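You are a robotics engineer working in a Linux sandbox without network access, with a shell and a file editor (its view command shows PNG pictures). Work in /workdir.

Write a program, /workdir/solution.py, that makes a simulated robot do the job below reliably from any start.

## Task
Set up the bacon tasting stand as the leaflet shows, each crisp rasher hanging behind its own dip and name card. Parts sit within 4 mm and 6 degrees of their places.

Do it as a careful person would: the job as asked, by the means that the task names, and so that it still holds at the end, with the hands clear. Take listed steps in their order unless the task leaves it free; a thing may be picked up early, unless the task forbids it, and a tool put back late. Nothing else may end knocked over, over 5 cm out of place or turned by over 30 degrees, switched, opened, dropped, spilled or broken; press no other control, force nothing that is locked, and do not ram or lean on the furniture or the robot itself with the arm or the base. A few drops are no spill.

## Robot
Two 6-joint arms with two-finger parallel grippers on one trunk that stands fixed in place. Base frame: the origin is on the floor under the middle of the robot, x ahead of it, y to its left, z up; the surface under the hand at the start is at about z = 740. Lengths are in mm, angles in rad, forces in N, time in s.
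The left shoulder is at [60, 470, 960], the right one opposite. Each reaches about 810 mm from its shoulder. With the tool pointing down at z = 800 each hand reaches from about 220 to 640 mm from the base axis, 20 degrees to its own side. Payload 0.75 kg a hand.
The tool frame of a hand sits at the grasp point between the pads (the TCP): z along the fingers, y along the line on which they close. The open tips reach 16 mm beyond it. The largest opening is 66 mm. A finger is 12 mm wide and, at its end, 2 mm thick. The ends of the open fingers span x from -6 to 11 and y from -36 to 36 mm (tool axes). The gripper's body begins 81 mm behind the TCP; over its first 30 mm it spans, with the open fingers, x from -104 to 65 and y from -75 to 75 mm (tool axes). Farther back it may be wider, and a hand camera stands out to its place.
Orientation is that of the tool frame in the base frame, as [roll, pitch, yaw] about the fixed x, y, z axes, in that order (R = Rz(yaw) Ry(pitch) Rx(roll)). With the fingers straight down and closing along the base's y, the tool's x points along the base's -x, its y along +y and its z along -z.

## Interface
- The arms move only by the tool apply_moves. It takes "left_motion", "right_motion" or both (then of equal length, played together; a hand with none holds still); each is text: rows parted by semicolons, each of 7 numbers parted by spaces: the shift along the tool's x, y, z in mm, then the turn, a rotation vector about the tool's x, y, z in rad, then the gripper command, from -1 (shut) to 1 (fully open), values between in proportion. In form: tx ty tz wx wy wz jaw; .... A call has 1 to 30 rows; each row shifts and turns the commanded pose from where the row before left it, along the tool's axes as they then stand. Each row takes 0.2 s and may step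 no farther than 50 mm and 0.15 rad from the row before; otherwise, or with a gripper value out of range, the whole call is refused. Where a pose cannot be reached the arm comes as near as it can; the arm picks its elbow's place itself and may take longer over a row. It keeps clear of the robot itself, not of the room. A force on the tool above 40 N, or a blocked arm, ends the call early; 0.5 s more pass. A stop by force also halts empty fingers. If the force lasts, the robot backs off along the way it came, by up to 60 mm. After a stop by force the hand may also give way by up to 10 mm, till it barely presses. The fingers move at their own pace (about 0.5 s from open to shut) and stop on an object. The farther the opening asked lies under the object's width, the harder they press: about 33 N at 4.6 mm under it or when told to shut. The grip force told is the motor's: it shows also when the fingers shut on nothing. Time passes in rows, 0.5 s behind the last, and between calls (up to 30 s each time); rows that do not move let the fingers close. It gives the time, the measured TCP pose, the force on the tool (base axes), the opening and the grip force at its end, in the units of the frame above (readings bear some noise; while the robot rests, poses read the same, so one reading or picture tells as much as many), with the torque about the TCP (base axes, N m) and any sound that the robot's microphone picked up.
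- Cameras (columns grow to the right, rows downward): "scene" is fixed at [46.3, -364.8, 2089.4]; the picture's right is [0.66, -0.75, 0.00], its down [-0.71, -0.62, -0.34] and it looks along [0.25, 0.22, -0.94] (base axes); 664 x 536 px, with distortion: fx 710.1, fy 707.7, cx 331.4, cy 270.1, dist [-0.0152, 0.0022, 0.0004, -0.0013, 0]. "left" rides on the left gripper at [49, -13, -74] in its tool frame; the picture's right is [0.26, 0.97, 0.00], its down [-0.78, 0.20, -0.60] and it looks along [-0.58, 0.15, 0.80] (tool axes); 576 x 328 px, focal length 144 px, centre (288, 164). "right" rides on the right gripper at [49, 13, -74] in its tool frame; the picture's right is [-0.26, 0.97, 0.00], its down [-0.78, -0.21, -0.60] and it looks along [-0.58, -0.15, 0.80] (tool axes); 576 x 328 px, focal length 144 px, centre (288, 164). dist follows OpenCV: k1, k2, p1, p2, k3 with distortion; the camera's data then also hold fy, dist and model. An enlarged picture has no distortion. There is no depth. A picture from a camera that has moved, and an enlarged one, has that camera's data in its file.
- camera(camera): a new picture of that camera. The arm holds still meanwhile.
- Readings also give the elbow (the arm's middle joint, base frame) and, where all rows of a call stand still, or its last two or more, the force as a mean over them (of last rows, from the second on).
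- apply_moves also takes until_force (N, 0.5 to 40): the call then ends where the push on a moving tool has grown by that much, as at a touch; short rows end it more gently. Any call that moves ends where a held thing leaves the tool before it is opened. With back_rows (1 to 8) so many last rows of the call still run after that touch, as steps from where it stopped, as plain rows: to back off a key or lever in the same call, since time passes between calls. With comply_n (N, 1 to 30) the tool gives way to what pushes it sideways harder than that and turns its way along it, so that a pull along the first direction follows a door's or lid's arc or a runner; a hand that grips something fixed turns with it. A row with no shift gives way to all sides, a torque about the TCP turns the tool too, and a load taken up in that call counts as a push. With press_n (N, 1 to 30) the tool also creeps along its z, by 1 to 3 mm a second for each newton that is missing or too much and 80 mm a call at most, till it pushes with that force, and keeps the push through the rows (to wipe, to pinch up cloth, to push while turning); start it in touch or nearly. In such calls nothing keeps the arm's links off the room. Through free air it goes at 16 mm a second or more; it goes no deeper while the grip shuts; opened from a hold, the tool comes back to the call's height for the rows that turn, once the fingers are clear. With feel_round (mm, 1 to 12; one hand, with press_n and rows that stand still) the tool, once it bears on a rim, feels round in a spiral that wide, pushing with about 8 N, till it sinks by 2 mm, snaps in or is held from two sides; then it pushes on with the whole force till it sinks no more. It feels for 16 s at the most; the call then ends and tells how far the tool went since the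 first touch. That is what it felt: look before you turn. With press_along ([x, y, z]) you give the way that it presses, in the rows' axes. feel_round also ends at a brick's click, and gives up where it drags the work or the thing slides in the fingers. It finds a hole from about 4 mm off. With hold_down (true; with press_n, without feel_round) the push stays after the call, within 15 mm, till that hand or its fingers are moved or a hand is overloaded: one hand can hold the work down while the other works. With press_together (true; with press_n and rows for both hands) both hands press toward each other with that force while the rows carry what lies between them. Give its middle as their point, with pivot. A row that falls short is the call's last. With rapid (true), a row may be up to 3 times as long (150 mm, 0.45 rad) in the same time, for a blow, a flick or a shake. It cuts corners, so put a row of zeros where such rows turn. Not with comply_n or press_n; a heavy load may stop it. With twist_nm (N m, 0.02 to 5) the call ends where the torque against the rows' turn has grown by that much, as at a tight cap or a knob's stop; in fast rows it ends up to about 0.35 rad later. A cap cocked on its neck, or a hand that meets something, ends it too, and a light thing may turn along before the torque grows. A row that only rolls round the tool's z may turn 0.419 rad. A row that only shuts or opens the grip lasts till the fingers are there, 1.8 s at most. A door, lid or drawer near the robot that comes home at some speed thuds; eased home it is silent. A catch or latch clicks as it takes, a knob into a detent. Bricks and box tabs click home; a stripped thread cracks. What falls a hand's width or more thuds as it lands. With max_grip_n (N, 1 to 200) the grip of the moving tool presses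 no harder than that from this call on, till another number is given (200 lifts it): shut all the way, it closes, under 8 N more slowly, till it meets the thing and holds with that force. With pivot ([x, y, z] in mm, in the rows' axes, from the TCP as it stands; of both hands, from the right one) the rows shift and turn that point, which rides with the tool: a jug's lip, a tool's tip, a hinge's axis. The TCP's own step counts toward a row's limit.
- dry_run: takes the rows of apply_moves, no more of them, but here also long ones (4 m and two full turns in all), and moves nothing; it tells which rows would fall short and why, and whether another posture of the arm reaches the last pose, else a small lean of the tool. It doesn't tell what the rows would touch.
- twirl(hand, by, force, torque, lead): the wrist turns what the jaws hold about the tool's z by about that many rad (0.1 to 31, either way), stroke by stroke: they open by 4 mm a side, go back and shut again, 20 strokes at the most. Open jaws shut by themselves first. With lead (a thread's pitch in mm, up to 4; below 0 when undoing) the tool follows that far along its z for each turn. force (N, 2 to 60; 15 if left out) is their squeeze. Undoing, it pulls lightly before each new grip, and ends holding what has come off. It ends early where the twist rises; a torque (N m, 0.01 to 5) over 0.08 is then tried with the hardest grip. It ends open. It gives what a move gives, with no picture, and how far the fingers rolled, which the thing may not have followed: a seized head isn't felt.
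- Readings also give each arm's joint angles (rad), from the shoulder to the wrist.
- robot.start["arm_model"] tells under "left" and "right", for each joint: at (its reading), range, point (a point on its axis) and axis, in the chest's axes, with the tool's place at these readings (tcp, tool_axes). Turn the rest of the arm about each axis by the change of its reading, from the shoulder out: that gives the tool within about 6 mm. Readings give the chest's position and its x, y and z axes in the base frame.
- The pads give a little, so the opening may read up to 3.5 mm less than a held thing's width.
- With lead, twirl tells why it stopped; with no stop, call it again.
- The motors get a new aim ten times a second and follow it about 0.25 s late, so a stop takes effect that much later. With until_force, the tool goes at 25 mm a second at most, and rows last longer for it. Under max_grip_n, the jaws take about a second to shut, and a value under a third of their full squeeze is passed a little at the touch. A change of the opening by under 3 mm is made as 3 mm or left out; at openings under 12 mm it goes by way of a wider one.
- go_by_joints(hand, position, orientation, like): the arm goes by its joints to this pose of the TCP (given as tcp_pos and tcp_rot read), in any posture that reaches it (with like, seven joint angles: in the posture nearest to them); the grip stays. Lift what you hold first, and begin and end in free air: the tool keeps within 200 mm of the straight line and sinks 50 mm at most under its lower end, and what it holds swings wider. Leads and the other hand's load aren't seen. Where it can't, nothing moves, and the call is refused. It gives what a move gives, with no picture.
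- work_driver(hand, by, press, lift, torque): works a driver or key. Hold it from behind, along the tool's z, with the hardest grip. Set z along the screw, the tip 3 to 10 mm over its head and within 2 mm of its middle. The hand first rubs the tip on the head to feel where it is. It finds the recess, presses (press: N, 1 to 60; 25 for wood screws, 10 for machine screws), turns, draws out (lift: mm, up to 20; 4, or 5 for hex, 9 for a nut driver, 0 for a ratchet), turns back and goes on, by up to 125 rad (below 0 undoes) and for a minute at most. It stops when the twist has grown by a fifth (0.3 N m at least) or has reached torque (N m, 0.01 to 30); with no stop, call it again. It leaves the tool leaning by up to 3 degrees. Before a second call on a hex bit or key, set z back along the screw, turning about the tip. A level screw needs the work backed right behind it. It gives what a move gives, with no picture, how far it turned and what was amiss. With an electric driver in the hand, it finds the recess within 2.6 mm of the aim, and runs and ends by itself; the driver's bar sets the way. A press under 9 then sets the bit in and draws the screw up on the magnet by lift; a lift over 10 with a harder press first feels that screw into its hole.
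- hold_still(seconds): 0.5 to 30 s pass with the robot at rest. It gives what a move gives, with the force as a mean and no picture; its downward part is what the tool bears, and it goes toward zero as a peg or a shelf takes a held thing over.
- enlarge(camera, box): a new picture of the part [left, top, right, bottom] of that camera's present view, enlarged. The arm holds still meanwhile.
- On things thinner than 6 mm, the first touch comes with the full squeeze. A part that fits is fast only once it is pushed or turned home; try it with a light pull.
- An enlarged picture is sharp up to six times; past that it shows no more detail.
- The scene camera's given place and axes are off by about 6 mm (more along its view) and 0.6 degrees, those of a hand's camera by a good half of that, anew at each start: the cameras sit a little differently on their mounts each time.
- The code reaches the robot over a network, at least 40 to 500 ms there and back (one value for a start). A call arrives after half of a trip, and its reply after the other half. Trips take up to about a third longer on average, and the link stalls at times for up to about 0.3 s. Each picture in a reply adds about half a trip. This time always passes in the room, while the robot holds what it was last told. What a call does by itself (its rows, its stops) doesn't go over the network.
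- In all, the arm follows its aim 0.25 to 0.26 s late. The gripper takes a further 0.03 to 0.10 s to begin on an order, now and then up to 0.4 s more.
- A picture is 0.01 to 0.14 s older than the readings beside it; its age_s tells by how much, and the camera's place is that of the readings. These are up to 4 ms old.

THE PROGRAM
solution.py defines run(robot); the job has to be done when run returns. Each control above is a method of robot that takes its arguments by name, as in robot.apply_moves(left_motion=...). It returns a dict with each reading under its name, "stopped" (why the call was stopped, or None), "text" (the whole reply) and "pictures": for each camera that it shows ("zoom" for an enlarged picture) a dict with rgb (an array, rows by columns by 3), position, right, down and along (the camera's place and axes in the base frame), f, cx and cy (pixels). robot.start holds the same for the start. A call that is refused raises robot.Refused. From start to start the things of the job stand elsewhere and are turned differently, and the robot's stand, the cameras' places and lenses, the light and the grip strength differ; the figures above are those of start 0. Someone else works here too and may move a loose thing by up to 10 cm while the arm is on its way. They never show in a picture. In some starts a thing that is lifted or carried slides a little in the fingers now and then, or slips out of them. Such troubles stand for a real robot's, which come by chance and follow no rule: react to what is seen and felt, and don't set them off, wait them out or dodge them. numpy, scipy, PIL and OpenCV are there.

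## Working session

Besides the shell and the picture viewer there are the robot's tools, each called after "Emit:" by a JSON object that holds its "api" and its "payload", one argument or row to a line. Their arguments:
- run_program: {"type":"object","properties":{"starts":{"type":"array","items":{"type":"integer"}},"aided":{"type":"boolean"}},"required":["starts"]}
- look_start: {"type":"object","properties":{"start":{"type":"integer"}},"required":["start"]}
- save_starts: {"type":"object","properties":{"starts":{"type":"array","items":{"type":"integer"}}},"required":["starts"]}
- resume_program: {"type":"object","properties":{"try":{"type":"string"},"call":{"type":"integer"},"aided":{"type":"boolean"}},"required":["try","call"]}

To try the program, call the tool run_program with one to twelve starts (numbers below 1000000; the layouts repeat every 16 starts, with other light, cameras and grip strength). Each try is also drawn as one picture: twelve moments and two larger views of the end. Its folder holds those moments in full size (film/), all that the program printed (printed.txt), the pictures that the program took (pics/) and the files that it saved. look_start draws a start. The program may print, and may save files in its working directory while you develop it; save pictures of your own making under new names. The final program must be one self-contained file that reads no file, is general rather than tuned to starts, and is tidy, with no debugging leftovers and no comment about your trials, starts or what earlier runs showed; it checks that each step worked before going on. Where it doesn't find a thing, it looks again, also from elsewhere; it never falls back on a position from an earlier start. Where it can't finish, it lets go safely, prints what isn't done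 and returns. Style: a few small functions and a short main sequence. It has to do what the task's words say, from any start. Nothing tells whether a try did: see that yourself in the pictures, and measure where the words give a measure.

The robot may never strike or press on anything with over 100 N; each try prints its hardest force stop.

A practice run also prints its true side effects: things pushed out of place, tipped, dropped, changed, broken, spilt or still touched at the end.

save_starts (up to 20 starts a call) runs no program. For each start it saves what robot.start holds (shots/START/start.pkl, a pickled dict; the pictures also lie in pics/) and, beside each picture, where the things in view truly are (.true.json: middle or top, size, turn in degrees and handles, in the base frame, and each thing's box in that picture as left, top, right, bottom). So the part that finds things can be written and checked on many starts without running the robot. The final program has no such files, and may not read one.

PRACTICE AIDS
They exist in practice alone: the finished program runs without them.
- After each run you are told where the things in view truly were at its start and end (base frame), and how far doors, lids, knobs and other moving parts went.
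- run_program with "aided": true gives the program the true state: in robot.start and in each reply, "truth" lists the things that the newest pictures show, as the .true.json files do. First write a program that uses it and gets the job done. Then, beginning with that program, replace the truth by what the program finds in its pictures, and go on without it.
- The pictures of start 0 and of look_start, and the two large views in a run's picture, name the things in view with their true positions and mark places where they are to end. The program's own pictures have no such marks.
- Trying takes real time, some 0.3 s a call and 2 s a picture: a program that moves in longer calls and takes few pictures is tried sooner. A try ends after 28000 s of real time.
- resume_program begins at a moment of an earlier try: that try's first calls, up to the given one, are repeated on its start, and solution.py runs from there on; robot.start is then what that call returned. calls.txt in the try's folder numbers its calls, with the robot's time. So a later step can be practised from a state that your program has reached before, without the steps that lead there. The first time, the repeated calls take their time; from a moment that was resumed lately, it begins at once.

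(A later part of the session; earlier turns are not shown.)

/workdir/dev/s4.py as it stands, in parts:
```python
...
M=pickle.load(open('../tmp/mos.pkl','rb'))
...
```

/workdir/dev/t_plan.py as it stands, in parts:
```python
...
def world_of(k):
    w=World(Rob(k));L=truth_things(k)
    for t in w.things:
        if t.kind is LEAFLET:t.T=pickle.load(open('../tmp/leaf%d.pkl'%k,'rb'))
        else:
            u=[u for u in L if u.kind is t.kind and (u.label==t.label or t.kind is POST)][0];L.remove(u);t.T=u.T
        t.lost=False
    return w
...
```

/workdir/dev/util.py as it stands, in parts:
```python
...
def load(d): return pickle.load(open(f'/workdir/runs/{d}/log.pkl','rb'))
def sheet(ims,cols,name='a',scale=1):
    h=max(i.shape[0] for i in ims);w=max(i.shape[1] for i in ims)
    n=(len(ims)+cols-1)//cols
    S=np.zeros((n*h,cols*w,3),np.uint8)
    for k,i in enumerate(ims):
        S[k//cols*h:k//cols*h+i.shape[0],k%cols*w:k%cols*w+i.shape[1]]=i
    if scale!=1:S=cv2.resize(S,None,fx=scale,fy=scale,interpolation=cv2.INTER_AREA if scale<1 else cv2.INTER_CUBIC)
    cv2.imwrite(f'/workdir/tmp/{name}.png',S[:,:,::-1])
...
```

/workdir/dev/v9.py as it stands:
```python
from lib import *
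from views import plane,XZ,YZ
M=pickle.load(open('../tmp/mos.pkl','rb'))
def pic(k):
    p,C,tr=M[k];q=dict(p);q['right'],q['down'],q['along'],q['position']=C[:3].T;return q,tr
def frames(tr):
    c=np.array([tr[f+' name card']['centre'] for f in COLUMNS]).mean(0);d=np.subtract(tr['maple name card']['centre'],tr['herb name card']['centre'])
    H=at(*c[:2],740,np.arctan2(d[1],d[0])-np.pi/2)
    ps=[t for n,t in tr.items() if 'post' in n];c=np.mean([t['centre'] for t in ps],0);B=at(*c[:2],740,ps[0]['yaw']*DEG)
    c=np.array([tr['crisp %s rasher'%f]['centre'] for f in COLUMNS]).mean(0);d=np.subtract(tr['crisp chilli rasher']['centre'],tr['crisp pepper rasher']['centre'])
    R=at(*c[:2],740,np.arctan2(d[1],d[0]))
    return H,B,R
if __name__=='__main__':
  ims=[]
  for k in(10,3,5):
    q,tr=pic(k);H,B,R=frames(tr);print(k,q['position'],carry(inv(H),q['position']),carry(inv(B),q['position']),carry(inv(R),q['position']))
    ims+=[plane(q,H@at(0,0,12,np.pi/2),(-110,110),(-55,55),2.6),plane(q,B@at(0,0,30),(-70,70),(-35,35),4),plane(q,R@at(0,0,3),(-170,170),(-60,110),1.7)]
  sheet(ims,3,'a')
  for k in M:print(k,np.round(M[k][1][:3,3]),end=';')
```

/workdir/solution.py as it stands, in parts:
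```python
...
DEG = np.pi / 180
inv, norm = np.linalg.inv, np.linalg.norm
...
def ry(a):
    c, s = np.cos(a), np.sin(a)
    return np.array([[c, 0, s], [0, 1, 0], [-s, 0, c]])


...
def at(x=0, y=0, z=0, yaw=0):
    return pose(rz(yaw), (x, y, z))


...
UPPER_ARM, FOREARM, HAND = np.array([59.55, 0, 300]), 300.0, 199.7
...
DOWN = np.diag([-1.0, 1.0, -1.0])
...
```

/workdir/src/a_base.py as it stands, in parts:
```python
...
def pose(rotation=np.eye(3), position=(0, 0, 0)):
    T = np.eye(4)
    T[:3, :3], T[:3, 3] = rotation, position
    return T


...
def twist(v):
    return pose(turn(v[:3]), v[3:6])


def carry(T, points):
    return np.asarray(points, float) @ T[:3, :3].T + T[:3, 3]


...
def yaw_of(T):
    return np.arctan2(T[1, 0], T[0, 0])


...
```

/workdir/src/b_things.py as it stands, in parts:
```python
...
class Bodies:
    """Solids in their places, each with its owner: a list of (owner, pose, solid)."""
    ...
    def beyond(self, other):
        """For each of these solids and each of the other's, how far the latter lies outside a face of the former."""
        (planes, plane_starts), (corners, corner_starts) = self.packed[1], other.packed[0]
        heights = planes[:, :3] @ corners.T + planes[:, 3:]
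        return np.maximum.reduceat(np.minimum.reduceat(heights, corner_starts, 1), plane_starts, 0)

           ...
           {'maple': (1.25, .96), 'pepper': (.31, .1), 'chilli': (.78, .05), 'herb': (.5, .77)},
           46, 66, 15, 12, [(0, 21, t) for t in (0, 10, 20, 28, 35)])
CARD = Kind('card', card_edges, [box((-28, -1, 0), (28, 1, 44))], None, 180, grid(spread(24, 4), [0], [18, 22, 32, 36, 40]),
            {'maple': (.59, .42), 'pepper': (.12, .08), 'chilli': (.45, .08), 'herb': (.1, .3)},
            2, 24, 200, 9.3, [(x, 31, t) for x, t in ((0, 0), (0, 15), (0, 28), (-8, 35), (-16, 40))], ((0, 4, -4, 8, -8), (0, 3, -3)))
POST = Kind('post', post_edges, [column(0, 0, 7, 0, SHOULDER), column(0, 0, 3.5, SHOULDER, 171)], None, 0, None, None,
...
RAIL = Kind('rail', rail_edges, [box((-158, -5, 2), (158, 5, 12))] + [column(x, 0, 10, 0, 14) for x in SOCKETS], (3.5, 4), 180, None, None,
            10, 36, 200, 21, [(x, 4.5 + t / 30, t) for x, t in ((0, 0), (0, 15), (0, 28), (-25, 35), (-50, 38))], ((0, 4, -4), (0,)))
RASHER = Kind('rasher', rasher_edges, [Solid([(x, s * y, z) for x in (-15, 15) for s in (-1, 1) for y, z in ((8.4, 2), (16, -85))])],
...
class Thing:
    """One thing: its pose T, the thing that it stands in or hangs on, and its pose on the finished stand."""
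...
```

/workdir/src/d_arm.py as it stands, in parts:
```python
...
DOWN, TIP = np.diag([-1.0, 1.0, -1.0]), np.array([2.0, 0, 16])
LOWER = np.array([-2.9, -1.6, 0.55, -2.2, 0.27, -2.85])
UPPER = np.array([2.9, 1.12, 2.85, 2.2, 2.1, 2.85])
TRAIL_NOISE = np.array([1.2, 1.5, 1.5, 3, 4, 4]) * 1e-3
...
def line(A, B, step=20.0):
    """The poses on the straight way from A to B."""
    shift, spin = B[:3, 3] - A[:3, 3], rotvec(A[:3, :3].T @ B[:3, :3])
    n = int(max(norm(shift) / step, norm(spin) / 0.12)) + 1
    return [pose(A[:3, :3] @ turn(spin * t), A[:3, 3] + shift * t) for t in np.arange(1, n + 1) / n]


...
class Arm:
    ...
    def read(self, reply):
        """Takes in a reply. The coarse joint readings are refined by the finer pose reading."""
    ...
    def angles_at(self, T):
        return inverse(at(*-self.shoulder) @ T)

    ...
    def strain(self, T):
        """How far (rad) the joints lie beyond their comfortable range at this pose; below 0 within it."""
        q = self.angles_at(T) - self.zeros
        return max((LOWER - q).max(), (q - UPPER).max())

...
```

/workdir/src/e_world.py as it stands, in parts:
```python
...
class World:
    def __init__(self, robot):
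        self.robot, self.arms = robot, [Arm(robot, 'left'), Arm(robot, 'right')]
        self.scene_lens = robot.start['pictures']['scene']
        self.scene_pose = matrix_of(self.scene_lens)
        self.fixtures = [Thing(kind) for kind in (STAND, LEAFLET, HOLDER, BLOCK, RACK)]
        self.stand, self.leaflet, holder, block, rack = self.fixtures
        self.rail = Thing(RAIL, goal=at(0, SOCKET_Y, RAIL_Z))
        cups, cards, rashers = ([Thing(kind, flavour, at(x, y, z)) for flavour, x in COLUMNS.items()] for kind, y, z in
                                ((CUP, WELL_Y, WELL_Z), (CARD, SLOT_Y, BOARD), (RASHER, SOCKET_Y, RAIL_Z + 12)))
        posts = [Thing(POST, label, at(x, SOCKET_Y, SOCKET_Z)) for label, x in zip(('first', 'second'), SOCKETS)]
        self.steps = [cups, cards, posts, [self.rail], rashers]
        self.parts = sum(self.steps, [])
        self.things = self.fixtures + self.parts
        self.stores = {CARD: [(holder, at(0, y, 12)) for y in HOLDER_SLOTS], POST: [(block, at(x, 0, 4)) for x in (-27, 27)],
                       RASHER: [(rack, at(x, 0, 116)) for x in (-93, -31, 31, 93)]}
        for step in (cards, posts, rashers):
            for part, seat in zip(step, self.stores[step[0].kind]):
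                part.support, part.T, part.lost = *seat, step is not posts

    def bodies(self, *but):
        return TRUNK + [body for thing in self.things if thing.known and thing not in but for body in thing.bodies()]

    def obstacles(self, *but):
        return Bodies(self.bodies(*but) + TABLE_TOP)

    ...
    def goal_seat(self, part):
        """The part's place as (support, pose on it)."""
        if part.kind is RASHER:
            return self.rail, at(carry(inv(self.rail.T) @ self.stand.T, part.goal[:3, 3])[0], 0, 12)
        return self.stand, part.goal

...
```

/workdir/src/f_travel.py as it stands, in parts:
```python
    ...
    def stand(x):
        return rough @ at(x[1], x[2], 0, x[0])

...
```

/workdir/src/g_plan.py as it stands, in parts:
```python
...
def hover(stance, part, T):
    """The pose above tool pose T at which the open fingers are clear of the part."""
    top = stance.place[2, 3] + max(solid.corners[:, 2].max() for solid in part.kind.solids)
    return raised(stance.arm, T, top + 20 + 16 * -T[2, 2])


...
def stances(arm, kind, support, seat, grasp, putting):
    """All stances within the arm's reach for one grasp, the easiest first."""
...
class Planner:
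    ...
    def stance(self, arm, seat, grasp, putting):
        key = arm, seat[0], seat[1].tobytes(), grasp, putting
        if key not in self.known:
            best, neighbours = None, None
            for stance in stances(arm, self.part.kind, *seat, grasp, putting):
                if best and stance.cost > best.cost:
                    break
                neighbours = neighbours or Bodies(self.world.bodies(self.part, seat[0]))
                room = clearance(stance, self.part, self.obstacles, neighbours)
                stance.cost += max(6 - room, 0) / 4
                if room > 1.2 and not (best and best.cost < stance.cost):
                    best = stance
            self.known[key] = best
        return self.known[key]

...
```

```bash
cd /workdir; python - <<'E'
p='src/g_plan.py';s=open(p).read()
s=s.replace("neighbours = neighbours or Bodies(self.world.bodies(self.part, seat[0]))","neighbours = neighbours or Bodies(self.world.bodies(self.part, seat[0], *self.world.posts * (self.part.kind is RAIL)))")
open(p,'w').write(s)
p='src/e_world.py';s=open(p).read()
s=s.replace("        posts = [Thing(POST","        self.posts = posts = [Thing(POST")
open(p,'w').write(s)
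E
cd dev; cat > t4.py <<'E'
from t_plan import *
def why(w,p,seat,putting):
    ob=w.obstacles(p)
    for arm in w.arms:
        for g in p.kind.grasps:
            r=[]
            for s in stances(arm,p.kind,*seat,g,putting):
                T=s.tool;best=(1e9,)
                for i,U in enumerate([T]+line(T,hover(s,p,T),40)):
                    B=Bodies(arm.bodies(U,p.kind.opening));G=np.maximum(B.beyond(ob),ob.beyond(B).T);a,b=np.unravel_index(G.argmin(),G.shape)
                    best=min(best,(round(G.min(),1),i,int(a),str(ob.owners[b]),round(yaw_of(s.posture)/DEG),round(s.cost,1)))
                r.append(best)
            if r:print('  ',arm.side,g,len(r),max(r))
if __name__=='__main__':
  for k,f in((3,'maple'),(8,'pepper'),(9,'maple'),(13,'herb')):
    w=world_of(k);p=[t for t in w.steps[0] if t.label==f][0];print(k,p,p.T[:3,3],carry(inv(w.leaflet.T),p.T[:3,3]),norm(p.T[:2,3]-[60,470]),norm(p.T[:2,3]-[60,-470]));why(w,p,(None,p.T),False)
  w=world_of(8);p=w.steps[1][2];print(p);why(w,p,w.goal_seat(p),True)
  w=world_of(0);p=w.rail;print(p);why(w,p,(None,p.T),False)
E
python t4.py
```

```text
3 the maple cup [716. 153. 740.] [-279.74   86.43    0.63] 728.5773809280658 904.6905548307665
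8 the pepper cup [654. 101. 740.] [-252.32 -110.23   -0.29] 699.2832044315093 823.939924994535
   left (0, 21, 35) 2 (np.float64(-2.3), 0, 6, 'the maple card', 180, np.float64(3.2))
9 the maple cup [605.  22. 740.] [-111.25 -105.75    1.44] 705.4991141029165 734.2268041960876
13 the herb cup [689. 137. 740.] [-270.37  110.14   -0.17] 711.7092102818398 874.1224170561009
the chilli card
the rail
   left (0, 4.5, 0) 4 (np.float64(1.1), 0, 4, 'trunk', 180, np.float64(2.5))
   left (0, 5.0, 15) 3 (np.float64(-2.2), 0, 4, 'trunk', 180, np.float64(2.0))
   left (0, 5.433333333333334, 28) 3 (np.float64(-5.0), 0, 4, 'trunk', 180, np.float64(3.2))
   left (-25, 5.666666666666667, 35) 1 (np.float64(-9.2), 0, 4, 'trunk', 180, np.float64(4.5))
   left (-50, 5.766666666666667, 38) 1 (np.float64(-12.8), 0, 4, 'trunk', 180, np.float64(4.5))
   right (0, 4.5, 0) 6 (np.float64(1.1), 0, 4, 'trunk', 180, np.float64(2.6))
   right (0, 5.0, 15) 6 (np.float64(2.2), 0, 0, 'table', 0, np.float64(2.1))
   right (0, 5.433333333333334, 28) 6 (np.float64(1.5), 0, 0, 'table', 0, np.float64(3.1))
   right (-25, 5.666666666666667, 35) 3 (np.float64(1.8), 0, 4, 'trunk', 0, np.float64(2.4))
   right (-50, 5.766666666666667, 38) 3 (np.float64(2.5), 0, 0, 'table', 0, np.float64(1.9))
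```

```bash
cd /workdir; sed -i 's/for t in (0, 10, 20, 28, 35)\])/for t in (0, 10, 20, 28, 35, 42, 50)])/' src/b_things.py; cd dev; cat > t5.py <<'E'
from t4 import *
w=world_of(8);print(w.stand.T[:3,3],yaw_of(w.stand.T)/DEG,w.leaflet.T[:3,3])
for p in w.steps[1]:
    P=w.stand.T@p.goal;print(p,P[:3,3])
    for arm in w.arms:
        out=[]
        for x,t in((0,28),(-8,35),(-16,40),(-20,45),(-20,50),(-20,60)):
          r=[]
          for lean in (0,3,8):
            G=at(x,0,31)@pose(ry(-t*DEG)@DOWN)@at(*-TIP)
            r.append(min(norm(carry(at(0,0,15)@P@at(yaw=y)@twist([s*lean*DEG,0,0,0,0,0])@G,[0,0,-HAND])-arm.shoulder) for y in(0,np.pi) for s in(1,-1)))
          out.append(np.round(r))
        print('  ',arm.side,*out)
E
python t5.py; grep -l . ../shots/8/pics/*; python - <<'E'
import json,glob
for k in (8,24,40):
  for f in glob.glob(f'../shots/{k}/pics/*scene*.true.json'):
    d=json.load(open(f));d=d if isinstance(d,list) else d['things'] if 'things' in d else d
    print(k,[ (t['centre'],t['yaw']) for t in d if 'stand' in t['name']])
E
```

```text
[ 523. -165.  740.] 105.0 [ 711.37 -168.3   738.83]
the maple card [ 619.74 -263.31  762.  ]
   left [832. 827. 820.] [804. 799. 792.] [783. 779. 771.] [767. 763. 756.] [756. 752. 745.] [738. 734. 729.]
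   right [597. 586. 566.] [599. 589. 571.] [602. 592. 575.] [605. 596. 580.] [608. 599. 585.] [615. 607. 596.]
the pepper card [ 599.04 -186.04  762.  ]
   left [761. 755. 747.] [733. 728. 720.] [713. 708. 699.] [697. 692. 684.] [686. 681. 674.] [668. 665. 658.]
   right [597. 585. 566.] [595. 584. 566.] [595. 584. 567.] [595. 586. 570.] [596. 587. 573.] [600. 593. 581.]
the chilli card [ 578.33 -108.76  762.  ]
   left [691. 685. 675.] [664. 658. 649.] [644. 639. 630.] [629. 624. 615.] [619. 614. 605.] [602. 598. 591.]
   right [607. 595. 576.] [601. 590. 572.] [598. 587. 570.] [596. 586. 570.] [595. 586. 571.] [596. 588. 576.]
the herb card [557.62 -31.49 762.  ]
   left [623. 617. 606.] [598. 591. 581.] [579. 573. 563.] [564. 558. 549.] [555. 549. 540.] [539. 535. 527.]
   right [627. 616. 597.] [617. 607. 589.] [611. 601. 584.] [607. 597. 582.] [605. 596. 581.] [602. 595. 583.]
../shots/8/pics/000_left.json
../shots/8/pics/000_left.png
../shots/8/pics/000_left.true.json
../shots/8/pics/000_right.json
../shots/8/pics/000_right.png
../shots/8/pics/000_right.true.json
../shots/8/pics/000_scene.json
../shots/8/pics/000_scene.png
../shots/8/pics/000_scene.true.json
8 [([523.0, -165.0, 758.0], 105.0)]
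```

```bash
cd /workdir/dev; python - <<'E'
from t4 import *
s=Rob(8).start
for j in s['arm_model']['right']['joints'] if 'joints' in s['arm_model']['right'] else s['arm_model']['right'].items():print(j)
w=world_of(8);arm=w.arms[1]
for p in w.steps[1]:
  P=w.stand.T@p.goal
  for x,t in((0,28),(-8,35),(-16,40),(-20,45)):
    G=at(x,0,31)@pose(ry(-t*DEG)@DOWN)@at(*-TIP)
    print(p,t,[min((arm.strain(T),arm.angles_at(T).round(2).tolist()) for y in(0,np.pi) for s in(1,-1) for T in [P@at(yaw=y)@twist([s*l*DEG,0,0,0,0,0])@G])[0].round(3) for l in (0,3,5,8)])
E
```

```text
('at', [0.91228, 0.31957, 0.0, 1.37323, 0.0007, 1.46974, 0.906])
('range', [[-3.05433, 3.05433], [-1.81514, 1.22173], [0.0, 0.0], [0.03491, 3.10669], [-3.05433, 3.05433], [-1.8326, 2.19911], [-3.05433, 3.05433]])
('point', [[60.0, -470.0, -48.1], [60.0, -470.0, 0.0], [60.0, -470.0, 0.0], [152.3, -350.8, 266.1], [273.7, -193.7, 241.8], [334.5, -115.2, 229.6], [333.1, -116.9, 124.9]])
('axis', [[0.0, 0.0, 1.0], [-0.7909, 0.6119, 0.0], [0.0, 0.0, 0.0], [-0.7909, 0.6119, 0.0], [0.6074, 0.785, -0.1217], [-0.7909, 0.612, 0.0007], [-0.0134, -0.0162, -0.9998]])
('slides', [False, False, False, False, False, False, False])
('tcp', [331.9, -118.5, 29.9])
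('tool_axes', [[-0.9999, -0.0053, 0.0127], [-0.0055, 0.9999, -0.0162], [-0.0126, -0.0162, -0.9998]])
the maple card 28 [np.float64(0.038), np.float64(-0.049), np.float64(-0.093), np.float64(-0.148)]
the maple card 35 [np.float64(0.088), np.float64(-0.003), np.float64(-0.047), np.float64(-0.102)]
the maple card 40 [np.float64(0.148), np.float64(0.044), np.float64(-0.002), np.float64(-0.058)]
the maple card 45 [np.float64(0.295), np.float64(0.099), np.float64(0.05), np.float64(-0.008)]
the pepper card 28 [np.float64(0.032), np.float64(-0.053), np.float64(-0.096), np.float64(-0.151)]
the pepper card 35 [np.float64(0.043), np.float64(-0.034), np.float64(-0.074), np.float64(-0.126)]
the pepper card 40 [np.float64(0.063), np.float64(-0.01), np.float64(-0.049), np.float64(-0.097)]
the pepper card 45 [np.float64(0.093), np.float64(0.022), np.float64(-0.015), np.float64(-0.062)]
the chilli card 28 [np.float64(0.314), np.float64(0.021), np.float64(-0.035), np.float64(-0.099)]
the chilli card 35 [np.float64(0.102), np.float64(0.006), np.float64(-0.04), np.float64(-0.096)]
the chilli card 40 [np.float64(0.09), np.float64(0.009), np.float64(-0.032), np.float64(-0.083)]
the chilli card 45 [np.float64(0.097), np.float64(0.025), np.float64(-0.013), np.float64(-0.06)]
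the herb card 28 [np.float64(0.354), np.float64(0.354), np.float64(0.354), np.float64(0.044)]
the herb card 35 [np.float64(0.354), np.float64(0.354), np.float64(0.09), np.float64(0.004)]
the herb card 40 [np.float64(0.354), np.float64(0.128), np.float64(0.061), np.float64(-0.007)]
the herb card 45 [np.float64(0.354), np.float64(0.113), np.float64(0.061), np.float64(0.001)]
```

```bash
cd /workdir; sed -i 's/LOWER = np.array(\[-2.9, -1.6, 0.55/LOWER = np.array([-2.9, -1.6, 0.5/; s/UPPER = np.array(\[2.9, 1.12/UPPER = np.array([2.9, 1.17/' src/d_arm.py; sed -i 's/((0, 4, -4, 8, -8), (0, 3, -3)))/((0, 4, -4, 8, -8), (0, 3, -3, 6, -6)))/; s/((0, 4, -4), (0,)))/((0, 4, -4, 8, -8), (0,)))/' src/b_things.py;  cd dev; export OMP_NUM_THREADS=1 OPENBLAS_NUM_THREADS=1; python t_plan.py 0 1 2 3 4 5 6 >../tmp/o1 & python t_plan.py 7 8 9 10 11 12 13 > ../tmp/o2; wait; cat ../tmp/o1 ../tmp/o2 | awk 'NR%5==1||NR%5==4||NR%5==0|| /NO/' | cut -c1-190
```

```text
0 9s  |he L0(0.0+0.6) R0(0.6+0.0) |ch L35(1.6+3.0) |pe L20(1.3+0.8) |ma L0(0.1+0.1)
    | R15(3.1+0.9)
    |ma R28(3.0+4.7) |pe R15(1.1+2.6) |ch R15(0.6+1.0) |he R0(0.1+0.5)
1 17s  |he L28(1.0+1.4) R0(0.2+0.0) |ch L0(0.0+0.2) R0(0.2+0.0) |pe L35(1.6+1.4) |ma L28(2.6+1.0)
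    | R38(2.8+1.7)
    |ma R39(4.6+7.0) |pe R39(3.3+2.2) |ch R28(1.0+1.3) |he R15(0.6+1.0)
2 20s  |ch L10(0.6+0.9) R0(0.2+0.1) |he L28(2.7+1.4) R0(0.2+0.0) |pe L28(1.3+1.2) |ma L0(0.0+0.4)
    | R15(1.4+2.1)
    |ma R28(2.1+8.1) |pe R15(0.5+6.0) |ch R28(1.3+1.4) |he R0(0.0+1.4)
3 21s  |he L0(0.0+0.2) R0(0.6+0.0) |ch L0(0.3+0.2) R0(0.6+0.0) |pe L28(0.9+1.3) |ma L50(3.5+3.4)
    | R38(4.2+1.7)
    |ma R15(0.6+2.0) |pe R0(0.1+0.6) |ch R0(0.1+0.4) |he R0(0.1+0.5)
4 8s  |ch L20(1.6+0.8) R0(0.4+0.1) |pe L28(1.2+2.5) |ma L10(0.3+1.2) |he R28(1.8+1.5)
    | R0(3.9+0.5)
    |ma R15(0.5+3.6) |pe R0(0.1+1.9) |ch R0(0.0+0.5) |he R0(0.1+0.6)
5 17s  |he L0(0.5+0.3) R0(0.3+0.0) |ch L0(0.0+0.3) R0(0.3+0.1) |pe L20(0.9+1.3) |ma L10(0.3+0.4)
    | R35(4.1+1.6)
    |ma R39(4.6+6.8) |pe R39(3.4+2.9) |ch R28(2.2+1.5) |he R15(0.6+1.0)
6 21s  |he L35(2.0+1.5) R0(0.0+0.0) |ch L0(0.9+0.1) R0(0.1+0.0) |pe L0(0.0+0.1) R0(0.1+0.0) |ma R28(2.9+1.3)
    | R0(0.8+0.4)
    |ma R15(0.8+1.4) |pe R0(0.4+0.4) |ch R0(0.3+0.5) |he R0(0.3+0.6)
7 18s  |ch L0(0.0+0.2) R0(0.2+0.0) |he L28(2.6+1.4) R0(0.2+0.0) |ma L10(1.0+0.8) |pe L28(1.1+1.9)
    | R15(1.5+1.2)
    |ma R39(4.8+3.7) |pe R28(2.4+2.6) |ch R15(0.6+1.7) |he R0(0.1+0.5)
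8 22s  |ma L0(0.0+0.0) R0(0.0+0.1) |ch L0(0.0+0.0) R10(0.3+0.4) |he L35(2.7+1.9) |pe L35(3.8+1.6) R0(0.0+0.1)
    | R0(0.9+0.6)
    |he R15(0.5+1.9) |ch R0(0.4+0.7) |pe R0(0.0+0.6) |ma R0(0.0+0.7)
9 46s  |he L0(0.0+0.2) R0(0.2+0.0) |pe L28(1.3+1.9) |ch L0(0.0+0.2) R0(0.2+0.0) | NO maple | NO maple | NO maple | NO maple | NO maple | NO maple
    | R0(0.6+2.0)
    |ma R28(2.3+4.2) |pe R15(0.7+2.3) |ch R15(0.6+1.0) |he R0(0.1+0.5)
10 18s  |he L20(1.6+0.8) R0(0.0+0.0) |ch L0(0.0+0.0) R0(0.0+0.1) |ma L10(0.4+0.4) |pe R28(2.6+1.2)
    | R35(2.4+1.6)
    |ma R39(3.1+9.3) |pe R39(3.4+3.8) |ch R28(1.0+2.7) |he R15(0.6+2.1)
11 17s  |he L0(0.0+0.2) R0(0.3+0.0) |ch L0(0.9+0.2) R0(0.3+0.0) |ma L28(1.3+1.1) |pe L28(1.3+2.6)
    | R0(1.7+0.4)
    |ma R28(1.5+1.3) |pe R0(0.4+0.4) |ch R0(0.2+0.5) |he R0(0.3+0.5)
12 13s  |he R28(1.8+1.4) |ch L0(1.0+0.0) R10(1.1+0.4) |pe L0(0.0+0.0) R10(1.1+0.4) |ma L35(1.7+2.4)
    | R0(1.5+0.5)
    |ma R15(0.6+2.1) |pe R0(0.2+0.7) |ch R0(0.1+0.5) |he R0(0.1+0.6)
13 15s  |ch L0(0.0+0.2) R0(0.2+0.1) |he L42(3.0+2.2) R0(0.2+0.0) |pe L35(1.6+1.9) |ma L10(0.4+0.6)
    | R0(2.4+2.3)
    |ma R39(2.7+2.8) |ch R15(0.7+1.0) |pe R28(1.5+1.4) |he R0(0.2+0.6)
```

```bash
cd /workdir/dev; python - <<'E'
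from t4 import *
w=world_of(9);p=w.steps[0][0];print(p,p.T[:3,3]);why(w,p,(None,p.T),False)
for k in (1,5,10):
  w=world_of(k)
  for st in w.steps[:4]:
    for p in st:p.T,p.support=w.stand.T@p.goal,w.stand
  p=w.steps[4][0];print(k,(w.stand.T@p.goal)[:3,3],w.leaflet.T[:3,3]);why(w,p,w.goal_seat(p),True)
E
python - <<'E'
from s4 import *
sheet([gam(M[k][0]['rgb']) for k in (9,1)],2,scale=.7)
E
```

```text
the maple cup [605.  22. 740.]
   left (0, 21, 35) 2 (np.float64(-4.0), 0, 0, 'the stand', -120, np.float64(3.2))
   left (0, 21, 42) 4 (np.float64(-4.5), 0, 0, 'the stand', -105, np.float64(3.5))
   left (0, 21, 50) 2 (np.float64(-5.1), 0, 0, 'the stand', -150, np.float64(3.1))
   right (0, 21, 50) 1 (np.float64(-2.3), 0, 2, 'the stand', -45, np.float64(3.7))
1 [553.25  34.01 912.  ] [669.69 -30.23 741.14]
   left (0, -8, 28) 2 (np.float64(6.5), 0, 2, 'the rail', 0, np.float64(8.9))
   left (-4, -8, 39) 5 (np.float64(10.5), 0, 2, 'the rail', 0, np.float64(6.9))
   right (-4, -8, 39) 4 (np.float64(8.9), 0, 6, 'the rail', 180, np.float64(8.2))
5 [506.51  52.2  912.  ] [588.72 -41.86 741.11]
   left (0, -8, 0) 1 (np.float64(14.5), 0, 2, 'the rail', 0, np.float64(9.4))
   left (0, -8, 15) 6 (np.float64(16.0), 0, 2, 'the rail', 0, np.float64(4.4))
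   left (0, -8, 28) 12 (np.float64(15.3), 0, 0, 'the rail', 0, np.float64(3.7))
   left (-4, -8, 39) 15 (np.float64(12.3), 0, 2, 'the rail', 0, np.float64(4.1))
   right (0, -8, 28) 1 (np.float64(13.3), 0, 0, 'the rail', 180, np.float64(10.4))
   right (-4, -8, 39) 4 (np.float64(8.9), 0, 6, 'the rail', 180, np.float64(7.4))
10 [533.78  52.67 912.  ] [744.44 -49.58 739.77]
   left (0, -8, 15) 3 (np.float64(11.0), 0, 2, 'the rail', 0, np.float64(7.1))
   left (0, -8, 28) 8 (np.float64(15.3), 0, 2, 'the rail', 0, np.float64(3.8))
   left (-4, -8, 39) 12 (np.float64(12.3), 0, 2, 'the rail', 0, np.float64(4.1))
   right (-4, -8, 39) 2 (np.float64(4.8), 0, 6, 'the rail', 180, np.float64(9.8))
```

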